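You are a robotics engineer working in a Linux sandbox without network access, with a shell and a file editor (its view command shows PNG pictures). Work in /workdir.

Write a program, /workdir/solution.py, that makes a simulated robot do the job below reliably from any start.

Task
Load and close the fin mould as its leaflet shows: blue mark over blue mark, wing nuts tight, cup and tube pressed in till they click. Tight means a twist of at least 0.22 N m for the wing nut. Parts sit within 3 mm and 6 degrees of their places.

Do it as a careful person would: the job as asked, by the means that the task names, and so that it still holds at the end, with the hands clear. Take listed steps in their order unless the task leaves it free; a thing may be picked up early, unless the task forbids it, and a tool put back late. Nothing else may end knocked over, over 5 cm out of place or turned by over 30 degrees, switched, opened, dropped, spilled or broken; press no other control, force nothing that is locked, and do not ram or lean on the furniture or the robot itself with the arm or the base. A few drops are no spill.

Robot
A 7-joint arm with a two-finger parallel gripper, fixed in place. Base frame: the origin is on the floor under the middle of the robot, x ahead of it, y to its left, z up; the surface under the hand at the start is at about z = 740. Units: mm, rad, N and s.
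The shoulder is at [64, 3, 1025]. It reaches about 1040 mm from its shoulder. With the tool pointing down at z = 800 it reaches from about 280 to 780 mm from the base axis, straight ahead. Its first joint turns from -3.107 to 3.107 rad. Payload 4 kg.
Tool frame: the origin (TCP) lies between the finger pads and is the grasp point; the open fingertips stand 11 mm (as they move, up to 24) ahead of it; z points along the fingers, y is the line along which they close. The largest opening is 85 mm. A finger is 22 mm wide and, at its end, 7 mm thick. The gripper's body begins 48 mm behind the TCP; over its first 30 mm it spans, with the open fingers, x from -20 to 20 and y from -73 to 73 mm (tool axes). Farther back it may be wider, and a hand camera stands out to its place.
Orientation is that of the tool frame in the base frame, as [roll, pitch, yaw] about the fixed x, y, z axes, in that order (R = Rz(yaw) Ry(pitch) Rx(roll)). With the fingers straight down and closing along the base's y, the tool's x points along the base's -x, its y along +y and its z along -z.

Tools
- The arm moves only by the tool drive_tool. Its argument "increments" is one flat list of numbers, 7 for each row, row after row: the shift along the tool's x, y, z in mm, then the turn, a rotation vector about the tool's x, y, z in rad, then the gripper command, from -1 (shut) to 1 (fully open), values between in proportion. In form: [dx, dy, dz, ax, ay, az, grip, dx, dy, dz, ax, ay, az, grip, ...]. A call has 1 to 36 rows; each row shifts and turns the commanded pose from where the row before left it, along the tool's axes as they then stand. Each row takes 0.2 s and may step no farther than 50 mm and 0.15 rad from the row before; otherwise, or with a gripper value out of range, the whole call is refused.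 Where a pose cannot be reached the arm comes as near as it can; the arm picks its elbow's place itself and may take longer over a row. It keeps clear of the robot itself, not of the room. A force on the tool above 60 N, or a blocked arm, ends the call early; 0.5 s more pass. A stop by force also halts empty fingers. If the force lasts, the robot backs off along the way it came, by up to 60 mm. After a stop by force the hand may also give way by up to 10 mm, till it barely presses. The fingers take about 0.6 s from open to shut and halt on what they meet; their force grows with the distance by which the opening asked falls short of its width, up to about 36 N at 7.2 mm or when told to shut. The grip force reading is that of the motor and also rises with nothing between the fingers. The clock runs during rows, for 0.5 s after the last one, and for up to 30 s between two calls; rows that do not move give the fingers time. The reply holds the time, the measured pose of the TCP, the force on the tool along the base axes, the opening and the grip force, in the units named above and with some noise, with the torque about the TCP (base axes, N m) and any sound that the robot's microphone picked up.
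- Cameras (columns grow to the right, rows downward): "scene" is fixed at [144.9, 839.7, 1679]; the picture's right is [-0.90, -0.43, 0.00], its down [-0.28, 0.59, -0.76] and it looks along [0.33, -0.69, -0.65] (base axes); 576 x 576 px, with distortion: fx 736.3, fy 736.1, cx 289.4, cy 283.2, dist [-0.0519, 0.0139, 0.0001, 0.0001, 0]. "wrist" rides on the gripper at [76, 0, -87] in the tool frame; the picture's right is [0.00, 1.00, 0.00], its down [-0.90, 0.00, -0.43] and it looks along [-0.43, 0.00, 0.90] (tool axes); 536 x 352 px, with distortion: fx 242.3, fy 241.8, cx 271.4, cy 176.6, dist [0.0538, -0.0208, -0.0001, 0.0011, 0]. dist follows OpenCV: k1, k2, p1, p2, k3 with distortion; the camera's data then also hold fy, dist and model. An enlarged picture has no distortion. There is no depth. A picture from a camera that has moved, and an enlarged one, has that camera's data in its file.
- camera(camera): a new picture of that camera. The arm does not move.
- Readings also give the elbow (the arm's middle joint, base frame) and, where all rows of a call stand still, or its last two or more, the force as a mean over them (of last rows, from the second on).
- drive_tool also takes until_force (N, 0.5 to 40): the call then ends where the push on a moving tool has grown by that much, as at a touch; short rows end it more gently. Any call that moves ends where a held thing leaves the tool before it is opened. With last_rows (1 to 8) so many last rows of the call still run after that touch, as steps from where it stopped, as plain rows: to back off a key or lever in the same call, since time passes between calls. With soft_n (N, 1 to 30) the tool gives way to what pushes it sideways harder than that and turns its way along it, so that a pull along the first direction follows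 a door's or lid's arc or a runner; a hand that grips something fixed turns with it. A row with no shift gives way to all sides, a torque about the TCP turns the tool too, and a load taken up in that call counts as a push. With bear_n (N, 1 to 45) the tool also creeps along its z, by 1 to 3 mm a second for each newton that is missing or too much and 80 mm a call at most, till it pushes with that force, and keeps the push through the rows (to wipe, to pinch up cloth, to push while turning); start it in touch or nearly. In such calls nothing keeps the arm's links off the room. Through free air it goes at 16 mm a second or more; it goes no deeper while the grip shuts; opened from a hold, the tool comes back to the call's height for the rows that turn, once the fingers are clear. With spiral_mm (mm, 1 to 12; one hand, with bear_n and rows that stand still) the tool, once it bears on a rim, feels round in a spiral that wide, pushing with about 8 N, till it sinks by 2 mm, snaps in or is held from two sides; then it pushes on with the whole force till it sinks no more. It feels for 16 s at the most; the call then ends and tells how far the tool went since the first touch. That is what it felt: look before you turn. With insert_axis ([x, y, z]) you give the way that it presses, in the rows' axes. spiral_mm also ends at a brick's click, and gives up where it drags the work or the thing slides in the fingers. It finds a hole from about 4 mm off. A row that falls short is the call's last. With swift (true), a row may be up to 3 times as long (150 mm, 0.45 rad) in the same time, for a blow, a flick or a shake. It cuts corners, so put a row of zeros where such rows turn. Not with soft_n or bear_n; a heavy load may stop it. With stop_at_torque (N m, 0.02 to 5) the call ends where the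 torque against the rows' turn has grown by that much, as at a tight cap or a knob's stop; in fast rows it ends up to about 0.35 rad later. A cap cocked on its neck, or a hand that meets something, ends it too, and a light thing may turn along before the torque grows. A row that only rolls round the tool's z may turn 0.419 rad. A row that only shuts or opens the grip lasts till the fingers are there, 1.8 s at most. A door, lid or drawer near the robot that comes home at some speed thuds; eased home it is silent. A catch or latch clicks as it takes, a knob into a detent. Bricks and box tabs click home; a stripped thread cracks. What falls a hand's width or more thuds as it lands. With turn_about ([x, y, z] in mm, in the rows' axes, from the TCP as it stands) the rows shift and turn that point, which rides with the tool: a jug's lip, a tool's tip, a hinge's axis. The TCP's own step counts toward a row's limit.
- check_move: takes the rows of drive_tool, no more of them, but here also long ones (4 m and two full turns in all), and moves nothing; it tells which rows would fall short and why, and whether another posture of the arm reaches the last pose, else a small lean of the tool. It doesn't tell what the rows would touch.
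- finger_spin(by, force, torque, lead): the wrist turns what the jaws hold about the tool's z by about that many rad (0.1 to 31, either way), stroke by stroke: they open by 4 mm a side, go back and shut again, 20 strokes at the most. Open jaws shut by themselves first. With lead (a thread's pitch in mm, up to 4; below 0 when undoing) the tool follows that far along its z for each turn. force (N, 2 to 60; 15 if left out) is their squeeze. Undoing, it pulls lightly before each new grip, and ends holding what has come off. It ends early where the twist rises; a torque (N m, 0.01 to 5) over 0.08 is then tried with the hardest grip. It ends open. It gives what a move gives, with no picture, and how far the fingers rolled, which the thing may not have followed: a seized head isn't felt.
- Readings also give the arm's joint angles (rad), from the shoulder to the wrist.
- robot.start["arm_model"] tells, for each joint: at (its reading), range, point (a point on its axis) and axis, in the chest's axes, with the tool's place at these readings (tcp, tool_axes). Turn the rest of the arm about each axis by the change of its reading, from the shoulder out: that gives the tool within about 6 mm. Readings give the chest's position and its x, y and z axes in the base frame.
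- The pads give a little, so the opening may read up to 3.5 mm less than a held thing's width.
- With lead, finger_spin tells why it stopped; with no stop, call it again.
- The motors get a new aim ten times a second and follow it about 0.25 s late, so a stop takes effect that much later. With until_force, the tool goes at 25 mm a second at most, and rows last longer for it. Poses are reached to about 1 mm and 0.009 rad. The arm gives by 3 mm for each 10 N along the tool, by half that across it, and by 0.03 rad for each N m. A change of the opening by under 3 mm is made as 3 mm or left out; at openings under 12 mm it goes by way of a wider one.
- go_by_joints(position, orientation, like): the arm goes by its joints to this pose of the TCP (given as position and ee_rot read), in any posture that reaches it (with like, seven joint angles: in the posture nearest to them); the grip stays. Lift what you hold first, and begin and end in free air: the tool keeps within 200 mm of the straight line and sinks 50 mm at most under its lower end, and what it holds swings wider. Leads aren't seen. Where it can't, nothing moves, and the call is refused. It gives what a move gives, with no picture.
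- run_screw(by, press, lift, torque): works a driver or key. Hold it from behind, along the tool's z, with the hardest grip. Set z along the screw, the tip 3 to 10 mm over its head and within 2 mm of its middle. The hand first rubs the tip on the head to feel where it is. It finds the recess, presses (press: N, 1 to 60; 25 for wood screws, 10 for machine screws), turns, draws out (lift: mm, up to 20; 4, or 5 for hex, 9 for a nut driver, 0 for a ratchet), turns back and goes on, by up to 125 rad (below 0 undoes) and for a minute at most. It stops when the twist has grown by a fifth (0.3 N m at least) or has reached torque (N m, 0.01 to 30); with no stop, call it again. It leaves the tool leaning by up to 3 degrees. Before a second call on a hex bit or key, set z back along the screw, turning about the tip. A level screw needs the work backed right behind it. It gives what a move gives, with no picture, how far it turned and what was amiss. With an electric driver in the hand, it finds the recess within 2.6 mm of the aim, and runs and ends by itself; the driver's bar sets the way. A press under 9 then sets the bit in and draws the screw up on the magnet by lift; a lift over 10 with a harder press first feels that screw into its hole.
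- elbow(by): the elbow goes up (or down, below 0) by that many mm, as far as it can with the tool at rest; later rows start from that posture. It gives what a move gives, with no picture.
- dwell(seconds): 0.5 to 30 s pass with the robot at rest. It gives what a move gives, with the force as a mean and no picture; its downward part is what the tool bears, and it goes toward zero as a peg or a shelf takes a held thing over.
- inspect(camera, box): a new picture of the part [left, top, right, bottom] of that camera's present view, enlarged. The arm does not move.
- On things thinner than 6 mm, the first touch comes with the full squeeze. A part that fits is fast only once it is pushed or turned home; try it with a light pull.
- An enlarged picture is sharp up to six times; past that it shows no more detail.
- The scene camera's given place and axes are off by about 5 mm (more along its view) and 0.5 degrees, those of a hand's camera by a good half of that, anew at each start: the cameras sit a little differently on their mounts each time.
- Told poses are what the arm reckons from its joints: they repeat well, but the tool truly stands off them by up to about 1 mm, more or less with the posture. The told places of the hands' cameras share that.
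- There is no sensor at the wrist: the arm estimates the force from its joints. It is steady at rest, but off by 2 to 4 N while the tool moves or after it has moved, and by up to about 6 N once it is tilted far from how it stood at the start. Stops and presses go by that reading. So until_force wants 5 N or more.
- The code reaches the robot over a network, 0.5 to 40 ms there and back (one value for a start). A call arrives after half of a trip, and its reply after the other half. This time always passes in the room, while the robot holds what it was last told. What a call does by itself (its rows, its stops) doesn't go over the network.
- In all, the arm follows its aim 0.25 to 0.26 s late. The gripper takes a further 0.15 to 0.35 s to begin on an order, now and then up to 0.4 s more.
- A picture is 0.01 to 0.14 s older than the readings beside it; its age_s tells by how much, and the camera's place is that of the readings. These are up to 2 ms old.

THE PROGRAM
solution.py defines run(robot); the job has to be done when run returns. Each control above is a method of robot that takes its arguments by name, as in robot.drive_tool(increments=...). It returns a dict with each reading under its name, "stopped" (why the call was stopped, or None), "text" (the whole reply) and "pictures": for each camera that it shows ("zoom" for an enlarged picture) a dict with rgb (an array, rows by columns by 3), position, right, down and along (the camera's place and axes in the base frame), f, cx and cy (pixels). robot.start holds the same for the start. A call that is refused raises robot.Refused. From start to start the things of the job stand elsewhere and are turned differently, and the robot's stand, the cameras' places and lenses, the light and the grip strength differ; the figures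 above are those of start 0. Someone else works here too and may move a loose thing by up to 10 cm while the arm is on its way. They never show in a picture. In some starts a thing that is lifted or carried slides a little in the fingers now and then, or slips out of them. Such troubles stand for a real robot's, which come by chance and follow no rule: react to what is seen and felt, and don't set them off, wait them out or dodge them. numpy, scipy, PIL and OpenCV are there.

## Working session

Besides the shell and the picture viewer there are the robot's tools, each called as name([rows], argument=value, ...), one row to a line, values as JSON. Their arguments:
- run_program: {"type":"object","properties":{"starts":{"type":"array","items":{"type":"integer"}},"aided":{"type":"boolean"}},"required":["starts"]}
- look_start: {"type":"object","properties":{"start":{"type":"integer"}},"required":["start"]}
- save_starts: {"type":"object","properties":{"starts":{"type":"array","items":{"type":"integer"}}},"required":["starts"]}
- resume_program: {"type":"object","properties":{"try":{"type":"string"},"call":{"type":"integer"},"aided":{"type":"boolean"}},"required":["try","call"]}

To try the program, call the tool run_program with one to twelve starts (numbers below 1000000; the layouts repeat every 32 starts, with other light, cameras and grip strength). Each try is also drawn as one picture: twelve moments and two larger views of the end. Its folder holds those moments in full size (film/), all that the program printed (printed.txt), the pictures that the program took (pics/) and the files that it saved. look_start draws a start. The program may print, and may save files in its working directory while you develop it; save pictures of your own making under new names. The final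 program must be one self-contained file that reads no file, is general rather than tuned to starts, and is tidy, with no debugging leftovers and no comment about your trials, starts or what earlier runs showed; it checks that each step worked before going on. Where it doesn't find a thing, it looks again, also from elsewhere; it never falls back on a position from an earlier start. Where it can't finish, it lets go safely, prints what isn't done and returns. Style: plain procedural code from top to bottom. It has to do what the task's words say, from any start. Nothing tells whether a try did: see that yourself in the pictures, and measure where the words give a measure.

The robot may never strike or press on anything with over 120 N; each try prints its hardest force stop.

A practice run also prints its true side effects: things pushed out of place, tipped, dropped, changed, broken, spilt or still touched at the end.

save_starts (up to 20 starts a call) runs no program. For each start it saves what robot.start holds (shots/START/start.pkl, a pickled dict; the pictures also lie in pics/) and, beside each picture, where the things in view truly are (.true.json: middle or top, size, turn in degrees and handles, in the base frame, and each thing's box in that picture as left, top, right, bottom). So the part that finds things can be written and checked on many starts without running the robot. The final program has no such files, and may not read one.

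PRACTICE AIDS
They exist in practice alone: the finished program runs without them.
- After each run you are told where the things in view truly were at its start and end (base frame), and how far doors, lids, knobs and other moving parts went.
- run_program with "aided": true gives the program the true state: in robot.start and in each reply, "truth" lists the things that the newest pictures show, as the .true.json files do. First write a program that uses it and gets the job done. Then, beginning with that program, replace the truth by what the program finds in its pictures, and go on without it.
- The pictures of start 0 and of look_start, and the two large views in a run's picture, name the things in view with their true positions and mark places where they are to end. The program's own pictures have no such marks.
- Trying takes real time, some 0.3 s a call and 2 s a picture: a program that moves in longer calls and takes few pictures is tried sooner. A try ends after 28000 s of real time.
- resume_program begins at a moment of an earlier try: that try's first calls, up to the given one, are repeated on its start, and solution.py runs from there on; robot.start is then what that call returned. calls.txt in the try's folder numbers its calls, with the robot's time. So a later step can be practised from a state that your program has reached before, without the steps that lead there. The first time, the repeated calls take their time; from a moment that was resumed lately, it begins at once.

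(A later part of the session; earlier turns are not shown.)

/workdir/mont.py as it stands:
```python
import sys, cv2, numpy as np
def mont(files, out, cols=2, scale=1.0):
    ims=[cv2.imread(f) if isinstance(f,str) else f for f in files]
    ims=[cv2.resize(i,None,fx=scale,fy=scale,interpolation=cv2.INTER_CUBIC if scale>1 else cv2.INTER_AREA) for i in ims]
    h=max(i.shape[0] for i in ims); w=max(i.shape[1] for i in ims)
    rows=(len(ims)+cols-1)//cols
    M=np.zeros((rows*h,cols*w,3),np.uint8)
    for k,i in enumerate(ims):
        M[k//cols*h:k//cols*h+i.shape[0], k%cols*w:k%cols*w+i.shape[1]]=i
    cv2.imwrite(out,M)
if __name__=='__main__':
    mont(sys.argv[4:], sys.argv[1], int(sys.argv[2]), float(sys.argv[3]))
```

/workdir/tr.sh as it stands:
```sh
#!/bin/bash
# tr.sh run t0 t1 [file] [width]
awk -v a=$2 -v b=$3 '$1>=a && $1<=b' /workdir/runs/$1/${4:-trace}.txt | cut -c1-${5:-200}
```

```bash
cd /workdir && grep -n "TRUTH tube" runs/022_start7/detail.txt | cut -c1-200 | awk 'NR%3==1' | head -50
```

```text
536: 890.1    TRUTH tube in tool [ 1.33  0.13 28.1 ] belief [-0.27 -0.5  28.1 ] tilt 0 vs 0 yaw -72.0
572: 971.6    TRUTH tube in tool [ 0.64 -0.27 27.5 ] belief [-0.4  -0.2  28.41] tilt 1 vs 0 yaw -50.0
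578: 974.6    TRUTH tube in tool [ 0.65  0.24 27.3 ] belief [-0.98 -0.19 29.15] tilt 0 vs 0 yaw -50.0
584: 978.2    TRUTH tube in tool [ 0.76 -0.13 27.6 ] belief [-0.98 -0.19 29.15] tilt 1 vs 0 yaw -50.0
590: 982.7    TRUTH tube in tool [ 0.59  0.16 28.19] belief [-1.61 -0.14 29.89] tilt 1 vs 0 yaw -50.0
596: 985.7    TRUTH tube in tool [ 0.55 -0.27 27.19] belief [-2.16 -0.14 30.63] tilt 1 vs 0 yaw -50.0
602: 989.7    TRUTH tube in tool [ 0.88 -0.12 27.49] belief [-2.16 -0.14 30.63] tilt 1 vs 0 yaw -50.0
608: 994.1    TRUTH tube in tool [ 0.6  -0.29 27.89] belief [-2.6  -0.17 31.37] tilt 1 vs 0 yaw -50.0
614: 997.1    TRUTH tube in tool [ 1.24 -0.12 27.29] belief [-2.85 -0.16 32.12] tilt 1 vs 1 yaw -50.0
620:1000.6    TRUTH tube in tool [ 1.08 -0.42 27.58] belief [-2.85 -0.16 32.12] tilt 1 vs 0 yaw -50.0
659:1107.8    TRUTH tube in tool [ 9.34 -0.57 16.84] belief [ 9.28 -0.16 17.15] tilt 90 vs 90 yaw 14.0
678:1135.8    TRUTH tube in tool [-3.52 -0.42 32.32] belief [-2.95 -0.   32.48] tilt 0 vs 0 yaw -1.0
684:1138.9    TRUTH tube in tool [-2.78 -0.22 32.55] belief [-3.02 -0.03 32.41] tilt 0 vs 0 yaw -1.0
690:1142.1    TRUTH tube in tool [-3.11  0.29 32.81] belief [-3.02 -0.03 32.41] tilt 0 vs 0 yaw -1.0
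```

```bash
cd /workdir && sed -n 187,219p runs/022_start7/trace.txt | cut -c1-200; python3 mont.py v/a.png 3 0.9 runs/022_start7/o077* runs/022_start7/o078* runs/022_start7/o079* runs/022_start7/o080* runs/022_start7/o088* runs/022_start7/o089*
```

```text
 956.5   recheck(tube[577.2,48.5,740.9 h64 t0.0],..,1.50) -> None q0.84 n73 #76
 959.8   lower(40.38,7,5) -> False [577.9,48.2,792.6 h64 t0.3] F[1.6, -0.5, 0.8] Tz0.22 w27.1 q[0.  0.8 1.1]
 964.6   measure_load() -> None [ 0.44 -0.06 51.92] z[-0. -0. -1.] x[ 1. -0. -0.] w12.8 q0.62 n39 #77
 965.9 take(tube[577.2,48.5,740.9 h-56 t0.0],way(c0.11 w13 o27 pick[577.2,48.5,793.5 h64 t0.0] place[476.7,194.5,836.6 h81 t0.0]),..) -> None [577.7,48.1,821.2 h65 t0.2] F[0.6, -0.4, 0.3] Tz-0.01 w12.
 969.7   measure_load() -> None [-0.26 -0.12 53.41] z[-0.01 -0.   -1.  ] x[ 1.   -0.   -0.01] w12.8 q0.58 n40 #78
 969.7   fit_mould(..) -> True [481.9,141.3,740.0 h82 t0.0] q0.71 n270 #79
 971.6   measure_load() -> None [-0.76 -0.13 54.14] z[-0.01 -0.   -1.  ] x[ 1.   -0.   -0.01] w12.8 q0.51 n40 #80
 971.6   fit_mould(..) -> True [481.4,141.1,740.0 h81 t0.0] q0.69 n269 #81
 975.5 aim(tube,0,0) -> None 
 976.9   lower(11.46,6) -> True [477.1,196.5,844.6 h81 t0.6] F[2.8, -1.5, 0.5] Tz0.25 w12.8 q[-0.   0.8  1. ]
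 978.2   lower(8.06,12) -> True [477.2,196.4,844.6 h81 t0.5] F[2.3, -1.1, 0.6] Tz0.21 w12.8 q[-0.   0.8  1. ]
 979.5   lower(9.56,22) -> False [477.4,196.5,844.4 h81 t0.4] F[-2.2, -3.5, 19.7] Tz0.24 w12.8 q[-0.   0.8  1. ]
 979.5 sink(tube) -> False left 6.3
 980.8   measure_load() -> None [-1.32 -0.09 54.88] z[-0.01 -0.   -1.  ] x[ 1.   -0.   -0.01] w12.8 q0.54 n40 #82
 980.8   fit_mould(..) -> True [481.8,141.2,740.0 h81 t0.0] q0.64 n214 #83
 982.7   measure_load() -> None [-1.78 -0.1  55.62] z[-0.02 -0.   -1.  ] x[ 1.   -0.   -0.02] w12.8 q0.56 n42 #84
 982.7   fit_mould(..) -> True [481.6,141.2,740.0 h81 t0.0] q0.68 n271 #85
 986.6 aim(tube,0,0) -> None 
 988.3   lower(12.11,6) -> True [476.9,197.5,844.5 h81 t0.8] F[0.9, 0.2, 1.6] Tz0.1 w12.8 q[-0.   0.8  0.9]
 989.7   lower(6.51,12) -> True [477.0,197.5,844.5 h81 t0.8] F[0.6, 0.2, 1.5] Tz0.09 w12.8 q[-0.   0.8  0.9]
 990.8   lower(8.01,22) -> False [477.1,197.5,844.5 h81 t0.8] F[-3.1, -2.1, 17.4] Tz0.11 w12.8 q[-0.   0.8  0.9]
 990.8 sink(tube) -> False left 4.9
 992.1   measure_load() -> None [-2.13 -0.14 56.37] z[-0.02 -0.   -1.  ] x[ 1.   -0.   -0.02] w12.8 q0.56 n42 #86
 992.1   fit_mould(..) -> True [482.0,141.3,740.0 h82 t0.0] q0.64 n214 #87
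 994.1   measure_load() -> None [-2.34 -0.14 57.11] z[-0.02 -0.   -1.  ] x[ 1.   -0.   -0.02] w12.8 q0.59 n44 #88
 994.1   fit_mould(..) -> True [481.5,141.9,740.0 h81 t0.0] q0.69 n267 #89
 998.0 aim(tube,1.50,0) -> None 
 999.7   lower(12.06,6) -> True [477.2,197.5,844.6 h81 t1.3] F[1.8, 0.9, 1.8] Tz0.22 w12.8 q[-0.   0.8  0.9]
1000.6   lower(5.16,12) -> False [477.3,197.5,844.6 h81 t1.3] F[-0.6, -0.4, 11.3] Tz0.23 w12.8 q[-0.   0.8  0.9]
1000.6 sink(tube) -> True left 3.6
1007.2   fit_mould(..,..) -> True [483.1,141.1,740.0 h81 t0.0] q0.72 n261 #90
1007.2 find_in_seat(tube) -> None q0.12 n69 #91
1007.2 >> At the tube: the tube is not in its seat
```

View /workdir/v/a.png

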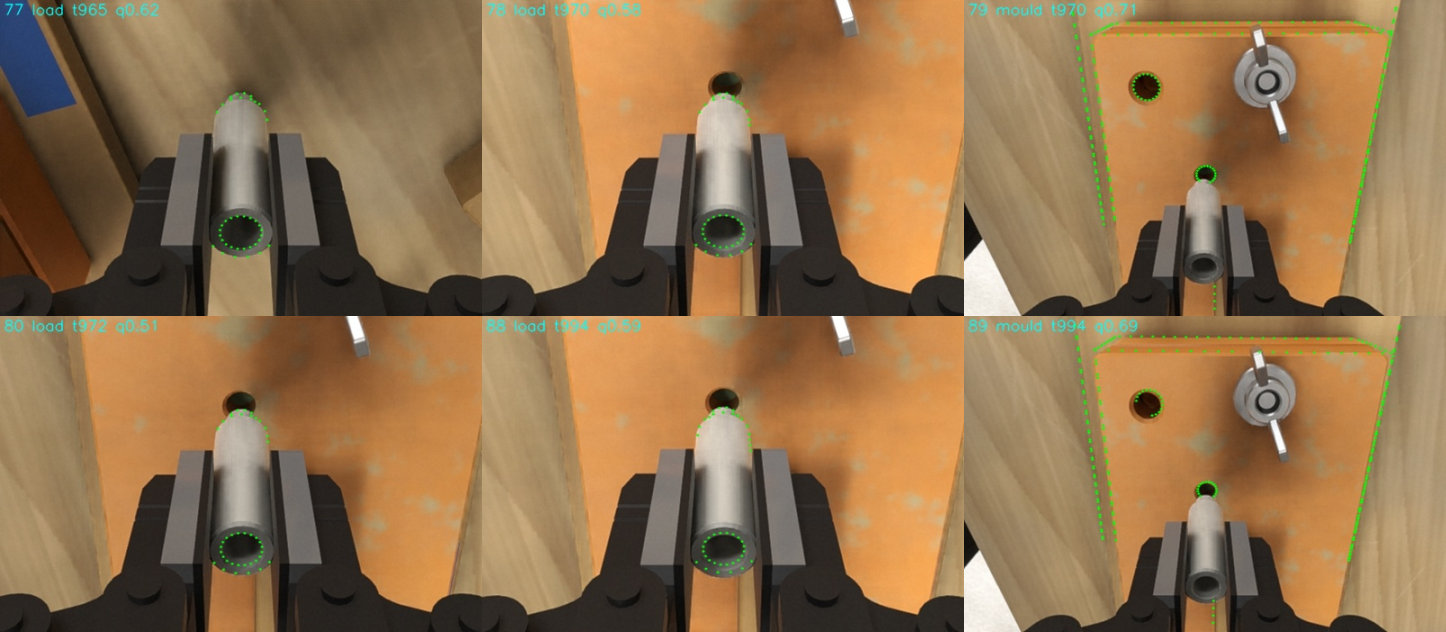

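```bash
cd /workdir && n=$(grep -n "DROP tube" runs/022_start14/trace.txt | cut -d: -f1); sed -n "$n,+42p" runs/022_start14/trace.txt | cut -c1-190; grep "TRUTH tube" runs/022_start14/detail.txt | cut -c1-150 | awk 'NR%3==1' | head; python3 mont.py v/a.png 3 0.9 runs/022_start14/o09[1-8]*
```

```text
1011.7 DROP tube 3 19 [576.5,-116.1,837.8 h-2 t0.1] [([585.0, -141.0, 783.0], 0)]
1011.7 >> At the tube: the tube was dropped
1020.2 unwind() -> None 
1039.6   fit_mould(..) -> True [533.0,75.0,740.0 h-108 t0.0] q0.00 n0 #88
1039.6   borne_out(tube[585.7,-139.8,750.0 h32 t0.0]) -> True 
1039.6 survey() -> None block[604.4,-177.6,740.0 h-90 t0.0] bush[343.7,-135.3,739.6 h57 t0.0] bush[457.8,-304.4,739.6 h-56 t0.0] dowel[558.6,-114.0,740.0 h-3 t0.0] dowel[402.2,-298.1,740.0 h
1061.5   fit_mould(..,..) -> True [533.0,74.1,740.0 h-108 t0.0] q0.81 n248 #89
1061.5 find_in_seat(tube) -> None q-0.02 n69 #90
1061.5 plan_move(tube[585.7,-139.8,750.0 h32 t0.0],..,False,0) -> way(c0.17 w13 o27 pick[585.7,-139.8,802.6 h-58 t0.0] place[529.2,20.7,836.6 h-93 t0.0]) 
1066.8   recheck(tube[585.7,-139.8,750.0 h-58 t0.0],..,6) -> None q0.73 n69 #91
1072.9   lower(40.06,7,5) -> False [581.0,-137.8,801.8 h-59 t0.3] F[-0.6, 0.9, 0.7] Tz-0.03 w26.8 q[ 0.5  0.9 -0.4]
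1077.8   measure_load() -> None [-0.51  0.6  52.89] z[ 0.01 -0.   -1.  ] x[1.   0.   0.01] w12.8 q0.34 n39 #92
1079.2 take(tube[585.7,-139.8,750.0 h32 t0.0],way(c0.17 w13 o27 pick[585.7,-139.8,802.6 h-58 t0.0] place[529.2,20.7,836.6 h-93 t0.0]),..) -> None [581.6,-138.6,831.0 h-58 t0.5] F[-0.9, 0.8, 
1082.4   measure_load() -> None [ 1.37  0.47 52.14] z[-0.03 -0.   -1.  ] x[ 1.    0.   -0.03] w12.8 q0.49 n40 #93
1082.4   fit_mould(..) -> True [533.5,74.1,740.0 h-108 t0.0] q0.82 n253 #94
1084.4   measure_load() -> None [ 1.73  0.38 51.39] z[-0.03 -0.   -1.  ] x[ 1.    0.   -0.03] w12.8 q0.54 n40 #95
1084.4   fit_mould(..) -> True [533.6,74.1,740.0 h-108 t0.0] q0.82 n256 #96
1088.3 aim(tube,0,0) -> None 
1090.0   lower(11.68,6) -> True [529.7,20.5,837.1 h-93 t1.8] F[-0.9, 1.4, -1.7] Tz0.02 w12.8 q[ 0.7  0.9 -1.2]
1090.0 sink(tube) -> True left 1.7
1096.2   fit_mould(..,..) -> True [533.0,74.2,740.0 h-108 t0.0] q0.80 n293 #97
1096.2 find_in_seat(tube) -> None q0.14 n73 #98
1096.2 >> At the tube: the tube is not in its seat
1105.8 unwind() -> None 
1122.2   fit_mould(..) -> True [533.3,74.1,740.0 h-108 t0.0] q0.00 n0 #99
1147.5     recheck(tube[528.7,22.3,800.7 h-144 t89.9],..,6,3) -> None q0.80 n80 #100
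1147.5   borne_out(tube[528.7,22.3,800.7 h-144 t89.9]) -> True 
1147.5 survey() -> None block[604.5,-177.8,740.0 h-90 t0.0] bush[344.5,-136.9,739.6 h59 t0.0] bush[457.7,-306.1,739.6 h-57 t0.0] dowel[558.6,-114.5,740.0 h-2 t0.0] dowel[402.5,-298.9,740.0 h
1150.9   fit_mould(..,..) -> True [533.1,74.1,740.0 h-108 t0.0] q0.81 n230 #101
1150.9 find_in_seat(tube) -> None q0.08 n64 #102
1154.0 recheck(tube[529.0,21.9,799.2 h-136 t89.8],..,6,3) -> None q0.79 n78 #103
1154.0 plan_move(tube[528.9,21.6,798.7 h-148 t89.6],..,False,4) -> way(c6.01 w50 o64 pick[513.2,40.9,816.1 h39 t0.4] place[565.1,295.0,763.8 h69 t0.4]) VIA
1180.8   recheck(tube[528.9,21.6,798.7 h39 t89.6],..,1.50) -> None q0.77 n53 #104
1184.5   lower(28.70,7,5) -> False [511.9,40.7,815.6 h39 t1.1] F[-0.6, -1.5, 1.9] Tz0.03 w64.4 q[0.2 0.7 0.8]
1190.0   measure_load() -> None [-0.45 24.59 16.56] z[-0. -1.  0.] x[ 1.   -0.   -0.01] w50.0 q0.46 n43 #105
1191.2 take(tube[528.9,21.6,798.7 h-148 t89.6],way(c6.01 w50 o64 pick[513.2,40.9,816.1 h39 t0.4] place[565.1,295.0,763.8 h69 t0.4]),..) -> None [513.1,40.7,833.0 h39 t0.6] F[-1.2, -0.5, 1.1]
1196.4   measure_load() -> None [-0.37 24.64 16.56] z[ 0. -1.  0.] x[ 1.  0. -0.] w50.0 q0.76 n43 #106
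1199.1   lower(12,6) -> True [566.2,296.0,763.5 h69 t0.7] F[0.8, 1.3, 2.3] Tz-0.06 w50.0 q[0.1 0.9 0.7]
1201.6 put_down([588.4,286.1,746.4 h69 t89.6]) -> None 
1204.3 recheck(tube[588.9,286.9,746.7 h69 t89.7],..,6,3) -> None q0.77 n80 #107
1204.3 plan_move(tube[589.8,287.4,745.9 h69 t88.6],..,False,-1) -> way(c2.25 w13 o27 pick[544.0,305.2,768.1 h159 t43.6] place[522.7,0.8,833.6 h72 t45.0]) 
1208.5   recheck(tube[589.8,287.4,745.9 h159 t88.6],..,1.50) -> None q0.82 n69 #108
1212.9   lower(21.25,7,5) -> False [544.0,305.4,768.1 h159 t43.9] F[-0.1, 2.4, 2.0] Tz-0.31 w26.8 q[0.5 0.4 0.9]
1006.6    TRUTH tube in tool [-0.12 -0.65 27.3 ] belief [ 0.14 -0.1  27.1 ] tilt 0 vs 0 yaw -89.0
1084.4    TRUTH tube in tool [ 3.91 -0.42 20.19] belief [ 0.5   0.38 27.16] tilt 2 vs 0 yaw -82.0
1087.4    TRUTH tube in tool [ 4.29 -0.73 20.18] belief [ 0.88  0.3  26.4 ] tilt 2 vs 0 yaw -82.0
1191.2    TRUTH tube in tool [-0.06 -0.23 17.  ] belief [-0.49 -0.41 16.62] tilt 90 vs 90 yaw -141.0
1199.1    TRUTH tube in tool [ 0.08 -0.05 16.5 ] belief [-0.36 -0.36 16.62] tilt 90 vs 90 yaw -110.0
1227.4    TRUTH tube in tool [-2.85 -1.18 32.82] belief [-5.02  0.71 34.85] tilt 39 vs 37 yaw 168.0
1236.5    TRUTH tube in tool [-2.95  0.51 32.39] belief [-5.02  0.71 34.85] tilt 89 vs 89 yaw -110.0
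1239.4    TRUTH tube in tool [-2.41  0.44 32.39] belief [-5.09  0.22 34.9 ] tilt 90 vs 89 yaw -110.0
1317.4    TRUTH tube in tool [-3.07  0.63 31.73] belief [-4.35  0.15 33.69] tilt 89 vs 89 yaw -111.0
1327.2    TRUTH tube in tool [-3.57 -1.25 32.47] belief [-4.35  0.15 33.69] tilt 38 vs 38 yaw 168.0
```

View /workdir/v/a.png

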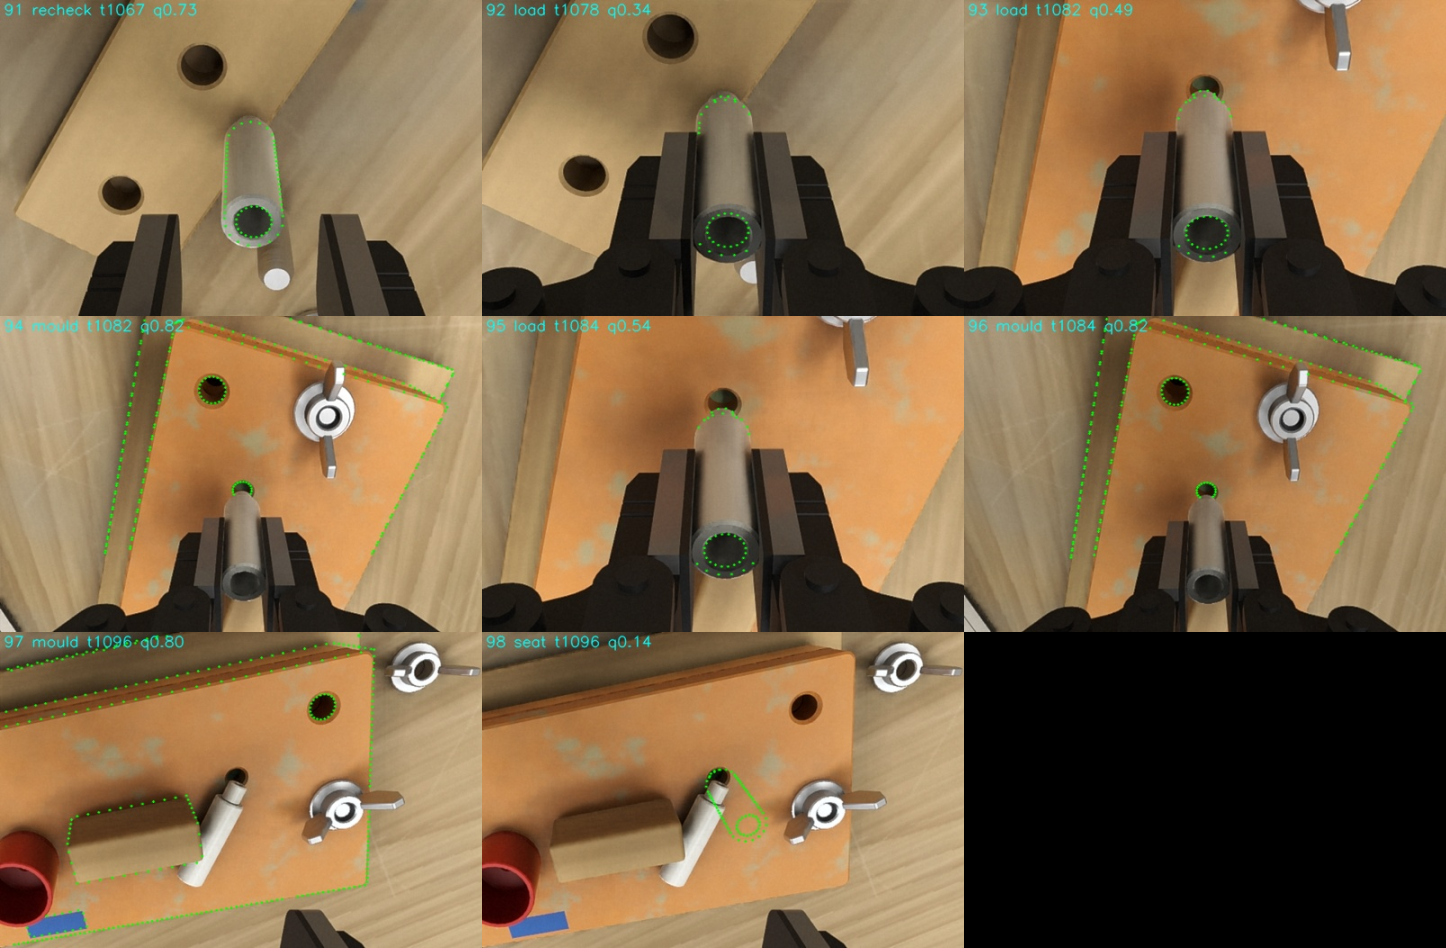

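```bash
cd /workdir && cat runs/0[12]*/trace.txt | grep '!!' | sed -e 's/^ *[0-9.]* *//' | sed -e 's/\[[0-9.,-]* h.*//' | sed -e 's/[0-9][0-9.]*/N/g' | sort | uniq -c | sort -rn | head -20; python3 dev/t40.py 2>&1 | tail -50
```

```text
    291 !! stops so far: N 
    119 !! stops so far: N, the hardest at N N 
     78 !! out of reach, approached as far as the arm can: row N 
     73 !! stopped in row N: the torque grew by the amount asked; the commanded pose is now the measured one 
     44 !! heard: snap 
     17 !! out of reach, approached as far as the arm can: row N (row N: joint N, N at its end (N is at the shoulder); short by N mm and N rad) 
     12 !! out of reach, approached as far as the arm can: row N (row N: joint N at its end (N is at the shoulder); short by N mm and N rad) 
     10 !! stopped in row N: the held thing left the tool; the commanded pose is now the measured one 
      2 !! the tool went since the first touch: [N, -N, -N] | stopped in row N: it sank and bears again, or is held from two sides; the commanded pose is now the measured one 
      2 !! the tool went since the first touch: [-N, N, -N] 
      2 !! the tool went since the first touch: [-N, -N, -N] | stopped in row N: it sank and bears again, or is held from two sides; the commanded pose is now the measured one 
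      2 !! heard: snap | stops so far: N 
      1 !! the tool went since the first touch: [N, N, -N] | stopped in row N: it sank and bears again, or is held from two sides; the commanded pose is now the measured one 
      1 !! the tool went since the first touch: [-N, N, -N] | stopped in row N: it sank and bears again, or is held from two sides; the commanded pose is now the measured one 
      1 !! the tool went since the first touch: [-N, -N, -N] 
      1 !! stops so far: N, the hardest at N N | stopped in row N: the force on the tool passed its limit at N N (the readings are from after the stop); the commanded pose is now the measured one 
      1 !! stops so far: N | stopped in row N: the torque grew by the amount asked; the commanded pose is now the measured one 
      1 !! stops so far: N | stopped in row N: the held thing left the tool; the commanded pose is now the measured one 
      1 !! stops so far: N | stopped in row N: the arm was blocked; the commanded pose is now the measured one 
      1 !! out of reach, approached as far as the arm can: row N | stops so far: N 
[  59.8   -0.1 1024.9] 420.78990006890615 314.4197671902961 309.50093699373514
015_start0     653 m/measure_load  r495 t45 str274 bend0.72 side-2.09 roll 0.13 q3,5,6,7 [ 1.4  1.  -0.6  1.1] 
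015_start0     656 m/measure_load  r498 t44 str278 bend0.70 side-2.07 roll 0.17 q3,5,6,7 [ 1.4  1.  -0.6  1.1] 
015_start0     663 m/measure_load  r497 t44 str279 bend0.70 side-2.06 roll 0.18 q3,5,6,7 [ 1.4  1.  -0.6  1.1] 
015_start18    671 m/measure_load  r623 t44 str407 bend0.60 side-1.71 roll-2.51 q3,5,6,7 [ 0.9  0.8 -0.  -1.8] 
015_start6     759 m/measure_load  r503 t45 str273 bend0.72 side-2.18 roll 0.10 q3,5,6,7 [ 1.4  0.9 -0.7  1.2] 
015_start9     178 fetch/take      r507 t30 str314 bend0.23 side-2.44 roll 0.44 q3,5,6,7 [ 0.6  0.7 -0.2  2.1] BAD
015_start9     666 fetch/take      r715 t46 str438 bend0.39 side 2.81 roll-0.22 q3,5,6,7 [ 0.5 -2.4  0.6 -0.8] 
017_start0     689 m/measure_load  r495 t45 str274 bend0.74 side-2.09 roll 0.13 q3,5,6,7 [ 1.4  1.  -0.6  1.1] 
018_start18    725 m/measure_load  r625 t45 str404 bend0.60 side-1.76 roll-2.53 q3,5,6,7 [-0.1  1.8  0.7 -2.5] 
018_start9     205 fetch/take      r508 t30 str314 bend0.22 side-2.48 roll 0.40 q3,5,6,7 [ 0.6  0.7 -0.2  2.1] BAD
018_start9     260 n/measure_load  r509 t30 str309 bend0.32 side-2.63 roll 0.23 q3,5,6,7 [ 0.6  0.6 -0.4  2.1] 
018_start9     578 fetch/take      r526 t45 str691 bend1.97 side 0.09 roll-0.13 q3,5,6,7 [ 0.1 -0.2  2.  -0.1] BAD
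018_start9    1073 fetch/take      r715 t45 str438 bend0.37 side 2.97 roll-0.05 q3,5,6,7 [-0.8 -0.7 -0.6 -1.9] 
020_start12    845 fetch/take      r675 t45 str457 bend0.60 side-1.62 roll-2.37 q3,5,6,7 [ 0.9 -0.5  0.1 -0.6] 
020_start12   1013 fetch/take      r621 t37 str453 bend0.59 side-1.34 roll 0.85 q3,5,6,7 [0.6 0.6 0.2 1.5] 
020_start15    660 fetch/take      r444 t45 str257 bend0.81 side 1.96 roll 0.11 q3,5,6,7 [-1.2 -0.8 -0.5 -0.9] 
020_start16   1066 fetch/take      r626 t46 str440 bend0.71 side-1.63 roll 0.54 q3,5,6,7 [0.8 1.  0.1 0.9] BAD
020_start16   1096 n/measure_load  r622 t46 str435 bend0.70 side-1.67 roll 0.48 q3,5,6,7 [ 1.   2.1 -0.1 -0.2] 
020_start16   1167 fetch/take      r624 t45 str438 bend0.68 side-1.63 roll 0.55 q3,5,6,7 [0.6 1.4 0.3 0.6] 
021_start10    212 fetch/take      r487 t45 str317 bend0.77 side 1.85 roll-0.07 q3,5,6,7 [-0.3 -1.9  0.6  0. ] 
021_start5     151 fetch/take      r608 t60 str372 bend0.99 side 2.00 roll-0.12 q3,5,6,7 [-0.4 -2.   0.7  0. ] 
022_start11    819 fetch/take      r550 t46 str281 bend0.81 side 2.82 roll 0.01 q3,5,6,7 [ 0.6 -2.5  1.  -0.5] BAD
022_start11    839 n/measure_load  r549 t45 str283 bend0.87 side 2.82 roll 0.03 q3,5,6,7 [ 1.2 -2.4  1.5 -1. ] 
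022_start11    900 fetch/take      r550 t46 str282 bend0.80 side 2.81 roll 0.00 q3,5,6,7 [ 0.6 -2.5  1.  -0.5] BAD
022_start11    924 n/measure_load  r550 t46 str281 bend0.89 side 2.91 roll 0.09 q3,5,6,7 [ 0.8 -2.5  1.1 -0.6] 
022_start11    980 fetch/take      r548 t45 str279 bend0.80 side 2.84 roll 0.00 q3,5,6,7 [ 0.6 -2.5  1.  -0.5] BAD
022_start11    999 n/measure_load  r547 t45 str285 bend0.85 side 2.77 roll-0.03 q3,5,6,7 [ 1.2 -2.3  1.5 -1. ] 
022_start14    315 fetch/take      r463 t43 str292 bend0.74 side 1.79 roll 0.06 q3,5,6,7 [-0.3 -1.8  0.6  0.1] 
022_start14   1208 fetch/take      r624 t44 str478 bend0.76 side-1.30 roll 0.73 q3,5,6,7 [0.5 0.9 0.5 1. ] BAD
022_start14   1236 n/measure_load  r620 t44 str475 bend0.77 side-1.33 roll 0.69 q3,5,6,7 [ 1.2  2.2 -0.5 -0.6] 
022_start14   1312 fetch/take      r621 t44 str477 bend0.77 side-1.30 roll 0.72 q3,5,6,7 [0.5 0.9 0.5 1. ] BAD
022_start14   1335 n/measure_load  r619 t43 str474 bend0.76 side-1.32 roll 0.69 q3,5,6,7 [ 1.2  2.2 -0.5 -0.6] 
022_start15    718 fetch/take      r444 t45 str257 bend0.81 side 1.96 roll 0.10 q3,5,6,7 [-1.2 -0.8 -0.4 -1. ] 
022_start3     974 fetch/take      r470 t30 str312 bend0.42 side 1.57 roll-0.67 q3,5,6,7 [ 0.4 -1.6  0.6 -0.7] 
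022_start3    1149 fetch/take      r534 t45 str553 bend1.23 side-0.73 roll 0.62 q3,5,6,7 [0.  0.7 1.2 0.6] BAD
022_start7     818 fetch/take      r496 t37 str271 bend0.54 side 2.47 roll 1.44 q3,5,6,7 [-1.1 -0.7 -0.6 -0.1] 
```

```bash
cd /workdir && ./tr.sh 022_start14 1204 1245 trace 230; ./tr.sh 022_start14 1204 1245 detail 170 | grep -v TRUTH; echo; ./tr.sh 022_start11 815 860 trace 230;  ./tr.sh 022_start11 815 860 detail 170 | grep -v TRUTH
```

```text
1204.3 recheck(tube[588.9,286.9,746.7 h69 t89.7],..,6,3) -> None q0.77 n80 #107
1204.3 plan_move(tube[589.8,287.4,745.9 h69 t88.6],..,False,-1) -> way(c2.25 w13 o27 pick[544.0,305.2,768.1 h159 t43.6] place[522.7,0.8,833.6 h72 t45.0]) 
1208.5   recheck(tube[589.8,287.4,745.9 h159 t88.6],..,1.50) -> None q0.82 n69 #108
1212.9   lower(21.25,7,5) -> False [544.0,305.4,768.1 h159 t43.9] F[-0.1, 2.4, 2.0] Tz-0.31 w26.8 q[0.5 0.4 0.9]
1217.7   measure_load() -> None [-22.71   0.89  52.51] z[ 0.71 -0.01 -0.71] x[0.71 0.   0.71] w12.8 q0.55 n46 #109
1218.7 take(tube[589.8,287.4,745.9 h69 t88.6],way(c2.25 w13 o27 pick[544.0,305.2,768.1 h159 t43.6] place[522.7,0.8,833.6 h72 t45.0]),..) -> None [543.2,304.8,777.7 h159 t43.8] F[-0.1, 2.3, -0.7] Tz-0.31 w12.8 q[0.5 0.4 1. ]
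1226.7 !! out of reach, approached as far as the arm can: row 28 (row 28: joint 5, 7 at its end (1 is at the shoulder); short by 7.0 mm and 0.087 rad) [546.1,104.9,888.8 h-17 t36.3] F[0.6, 1.9, 1.1] Tz-0.05 w12.8 q[-0.8 -0.2  3. ]
1227.4 !! out of reach, approached as far as the arm can: row 1 (row 1: joint 5, 7 at its end (1 is at the shoulder); short by 10.0 mm and 0.122 rad) [545.1,106.2,888.8 h-17 t36.2] F[1.1, 0.2, 2.0] Tz0.15 w12.8 q[-0.8 -0.2  3. ]
1229.5 >> At the tube: it found no way there; nothing moved
1236.5   measure_load() -> None [-22.74   0.15  52.6 ] z[ 0.71  0.   -0.71] x[0.71 0.   0.71] w12.8 q0.67 n40 #110
1242.0   lower(12,6) -> True [540.2,305.5,768.0 h159 t43.7] F[-1.2, 3.9, 2.2] Tz-0.35 w12.8 q[ 1.2 -0.4 -0.6]
1244.4 put_down([589.8,287.4,745.9 h155 t88.9]) -> None 
1204.3 examine/travel [508.2,297.6,838.3 h75 t0.1] F[0.4, -0.7, 0.1] Tz-0.01 w85.2 q[0.  0.9 0.7] g0.0 
1208.5 take/travel [544.1,304.8,789.1 h159 t43.6] F[0.5, 4.1, 0.0] Tz-0.47 w26.8 q[0.5 0.5 1. ] g0.1 
1209.5 take/settle/glide [543.7,305.9,789.1 h159 t43.6] F[0.1, 3.3, 0.1] Tz-0.21 w26.8 q[0.5 0.5 1. ] g0.1 
1210.4 take/settle/glide [543.5,304.5,788.7 h159 t44.3] F[0.3, 3.4, 0.2] Tz-0.47 w26.8 q[0.5 0.5 0.9] g0.1 
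1211.4 take/settle/glide [543.6,304.6,789.0 h159 t44.3] F[0.3, 3.4, 0.2] Tz-0.46 w26.8 q[0.5 0.5 0.9] g0.0 
1212.9 take/lower/glide [544.0,305.4,768.1 h159 t43.9] F[-0.1, 2.4, 2.0] Tz-0.31 w26.8 q[0.5 0.4 0.9] g0.0 
1213.8 take/settle/glide [543.2,304.8,768.4 h159 t43.9] F[0.3, 3.1, 1.8] Tz-0.39 w26.8 q[0.5 0.4 0.9] g0.2 
1214.8 take/settle/glide [544.5,304.1,767.5 h159 t44.1] F[0.4, 3.2, 0.1] Tz-0.21 w26.8 q[0.5 0.4 0.9] g0.0 
1215.7 take/settle/glide [543.8,305.6,767.3 h159 t43.8] F[0.6, 2.9, 0.0] Tz-0.2 w26.8 q[0.5 0.4 0.9] g0.0 
1216.6 take/settle/glide [543.3,304.5,768.1 h159 t43.9] F[1.8, 3.7, -1.4] Tz-0.31 w26.8 q[0.5 0.4 0.9] g0.1 
1217.7 take/jaws [543.3,304.6,768.0 h159 t43.9] F[1.5, 3.7, -1.6] Tz-0.4 w12.8 q[0.5 0.4 0.9] g26.7 
1218.7 take/glide [543.2,304.8,777.7 h159 t43.8] F[-0.1, 2.3, -0.7] Tz-0.31 w12.8 q[0.5 0.4 1. ] g26.5 
1226.7 travel [546.1,104.9,888.8 h-17 t36.3] F[0.6, 1.9, 1.1] Tz-0.05 w12.8 q[-0.8 -0.2  3. ] g26.8 
1227.4 travel [545.1,106.2,888.8 h-17 t36.2] F[1.1, 0.2, 2.0] Tz0.15 w12.8 q[-0.8 -0.2  3. ] g26.9 
1228.6 travel/unwind/glide [544.9,106.1,939.9 h-17 t36.2] F[0.0, 0.6, 1.5] Tz0.0 w12.8 q[-0.9 -0.3  3. ] g26.7 
1229.5 travel/unwind/glide [545.0,106.0,940.1 h-17 t36.2] F[0.1, 0.7, 1.6] Tz0.0 w12.8 q[-0.9 -0.3  3. ] g26.9 
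1236.5 clear_hand/put_down/travel [539.8,305.4,781.2 h159 t44.1] F[-1.6, 3.0, 1.4] Tz-0.31 w12.8 q[ 1.2 -0.5 -0.6] g26.5 
1237.6 clear_hand/put_down/settle/glide [539.7,305.5,777.5 h159 t43.6] F[-1.9, 3.9, 1.5] Tz-0.35 w12.8 q[ 1.2 -0.4 -0.6] g26.7 
1238.5 clear_hand/put_down/settle/glide [540.9,306.9,778.4 h159 t44.1] F[-0.8, 4.0, 0.4] Tz-0.33 w12.8 q[ 1.2 -0.5 -0.6] g26.9 
1239.4 clear_hand/put_down/settle/glide [540.0,306.0,777.5 h160 t44.3] F[-0.2, 4.0, -0.1] Tz-0.41 w12.8 q[ 1.2 -0.4 -0.6] g26.7 
1240.4 clear_hand/put_down/settle/glide [540.2,305.4,778.1 h159 t43.6] F[-0.6, 3.3, -0.6] Tz-0.35 w12.8 q[ 1.2 -0.4 -0.6] g26.9 
1242.0 clear_hand/put_down/lower/glide [540.2,305.5,768.0 h159 t43.7] F[-1.2, 3.9, 2.2] Tz-0.35 w12.8 q[ 1.2 -0.4 -0.6] g27.1 stopped in row 4: the force on the tool chan
1243.1 clear_hand/put_down/let_go/jaws [540.2,305.5,767.9 h159 t43.7] F[-1.2, 3.7, 1.6] Tz-0.34 w20.8 q[ 1.2 -0.4 -0.6] g0.0 
1244.4 clear_hand/put_down/let_go/glide [540.0,305.7,797.5 h159 t43.6] F[-1.1, 2.2, -1.7] Tz-0.12 w20.8 q[ 1.2 -0.5 -0.6] g0.0 

 819.0   recheck(cup[533.6,-243.5,755.1 h-17 t89.3],..,1.50) -> None q0.83 n123 #66
 822.0   lower(39.42,7,5) -> False [496.4,-232.1,767.4 h163 t45.6] F[-0.4, -1.4, -0.8] Tz-0.07 w46.0 q[ 0.6  1.1 -0.5]
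 825.4   measure_load() -> None [-18.79  -0.04  35.48] z[ 0.71  0.   -0.7 ] x[0.7  0.   0.71] w32.0 q0.78 n112 #67
 826.8 take(cup[533.6,-243.5,755.1 h64 t89.3],way(c2.65 w31.6 o45.6 pick[497.4,-232.2,766.5 h163 t45.7] place[491.7,69.3,821.8 h-88 t45.0]),..) -> None [497.8,-232.7,794.4 h163 t45.6] F[-1.5, -0.8, -1.7] Tz-0.2 w32.0 q[ 0.6  1.1 -
 831.1 !! out of reach, approached as far as the arm can: row 19 (row 19: joint 5, 7 at its end (1 is at the shoulder); short by 8.0 mm and 0.105 rad) [504.5,-74.7,860.6 h23 t39.6] F[-0.2, -0.3, -1.8] Tz0.02 w32.0 q[ 1.  -0.2 -3. 
 834.2 >> At the cup: it found no way there; nothing moved
 839.2   measure_load() -> None [-18.82  -0.16  35.68] z[ 0.71  0.   -0.71] x[0.71 0.   0.71] w32.0 q0.85 n112 #68
 844.3   lower(12,6) -> False [497.8,-232.2,767.3 h163 t46.2] F[-0.6, -1.0, 2.4] Tz-0.07 w32.0 q[ 1.2  1.6 -1. ]
 847.4 put_down([533.8,-243.3,755.8 h16 t89.3]) -> None 
 819.0 take/travel [498.2,-232.6,804.0 h163 t45.8] F[0.5, -2.0, -1.3] Tz0.13 w46.0 q[ 0.6  1.  -0.5] g0.0 
 819.9 take/settle/glide [496.8,-232.8,806.6 h163 t45.6] F[0.6, -1.1, -2.0] Tz-0.04 w46.0 q[ 0.6  1.  -0.5] g0.1 
 822.0 take/lower/glide [496.4,-232.1,767.4 h163 t45.6] F[-0.4, -1.4, -0.8] Tz-0.07 w46.0 q[ 0.6  1.1 -0.5] g0.1 
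 822.9 take/settle/glide [497.7,-231.9,767.2 h162 t45.8] F[-0.8, -1.4, -1.1] Tz-0.03 w46.0 q[ 0.6  1.1 -0.5] g0.1 
 823.8 take/settle/glide [497.2,-232.6,767.2 h163 t45.5] F[0.8, -1.3, -0.2] Tz0.01 w46.0 q[ 0.6  1.1 -0.5] g0.2 
 825.4 take/jaws [497.2,-232.6,767.4 h163 t45.5] F[0.6, -1.0, -0.4] Tz0.04 w32.0 q[ 0.6  1.1 -0.5] g27.4 
 826.8 take/glide [497.8,-232.7,794.4 h163 t45.6] F[-1.5, -0.8, -1.7] Tz-0.2 w32.0 q[ 0.6  1.1 -0.5] g27.7 
 831.1 travel [504.5,-74.7,860.6 h23 t39.6] F[-0.2, -0.3, -1.8] Tz0.02 w32.0 q[ 1.  -0.2 -3. ] g28.0 
 832.0 travel [501.0,-80.2,855.2 h23 t39.5] F[0.2, 0.8, -0.7] Tz-0.21 w32.0 q[ 1.  -0.2 -3. ] g27.7 
 833.3 travel/unwind/glide [501.2,-80.8,940.9 h23 t39.5] F[-2.4, -0.3, -0.9] Tz0.21 w32.0 q[ 1.2 -0.4 -3. ] g27.9 
 834.2 travel/unwind/glide [501.1,-80.8,940.6 h23 t39.5] F[-2.4, -0.2, -0.9] Tz0.21 w32.0 q[ 1.2 -0.4 -3. ] g27.9 
 839.2 clear_hand/put_down/travel [497.4,-232.0,780.8 h162 t45.5] F[0.2, -0.9, -0.2] Tz0.11 w32.0 q[ 1.2  1.5 -1. ] g27.4 
 840.3 clear_hand/put_down/settle/glide [496.0,-232.1,777.4 h163 t45.9] F[0.4, -1.8, -0.2] Tz0.07 w32.0 q[ 1.2  1.6 -1. ] g27.8 
 841.2 clear_hand/put_down/settle/glide [497.7,-232.1,777.8 h162 t45.7] F[-1.5, -0.9, -0.4] Tz0.06 w32.0 q[ 1.2  1.6 -1. ] g27.5 
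 842.1 clear_hand/put_down/settle/glide [496.0,-232.1,776.6 h163 t45.9] F[-1.2, -0.2, -0.5] Tz0.01 w32.0 q[ 1.2  1.6 -1. ] g27.3 
 843.0 clear_hand/put_down/settle/glide [497.7,-231.7,777.8 h163 t46.0] F[-1.3, -1.2, -1.0] Tz0.1 w32.0 q[ 1.2  1.5 -1. ] g27.6 
 844.3 clear_hand/put_down/lower/glide [497.8,-232.2,767.3 h163 t46.2] F[-0.6, -1.0, 2.4] Tz-0.07 w32.0 q[ 1.2  1.6 -1. ] g27.8 
 846.1 clear_hand/put_down/let_go/jaws [497.7,-232.2,767.3 h163 t46.2] F[-1.1, -0.2, -1.8] Tz-0.06 w40.0 q[ 1.2  1.6 -1. ] g0.0 
 847.4 clear_hand/put_down/let_go/glide [496.6,-232.4,795.7 h162 t45.7] F[0.0, -0.9, -2.5] Tz0.03 w40.0 q[ 1.3  1.5 -1. ] g0.1 
 849.1 clear_hand/glide [496.6,-231.8,869.9 h162 t45.7] F[0.2, -0.5, -1.5] Tz-0.16 w40.0 q[ 1.5  1.4 -1.1] g0.1 
 850.4 unwind/glide [496.2,-232.0,939.5 h162 t45.7] F[-0.6, -1.2, -2.4] Tz-0.05 w40.0 q[ 1.7  1.3 -1.3] g0.1 
 851.3 unwind/glide [496.2,-232.0,939.5 h162 t45.7] F[-0.6, -1.1, -2.5] Tz-0.04 w40.0 q[ 1.7  1.3 -1.3] g0.0 
```

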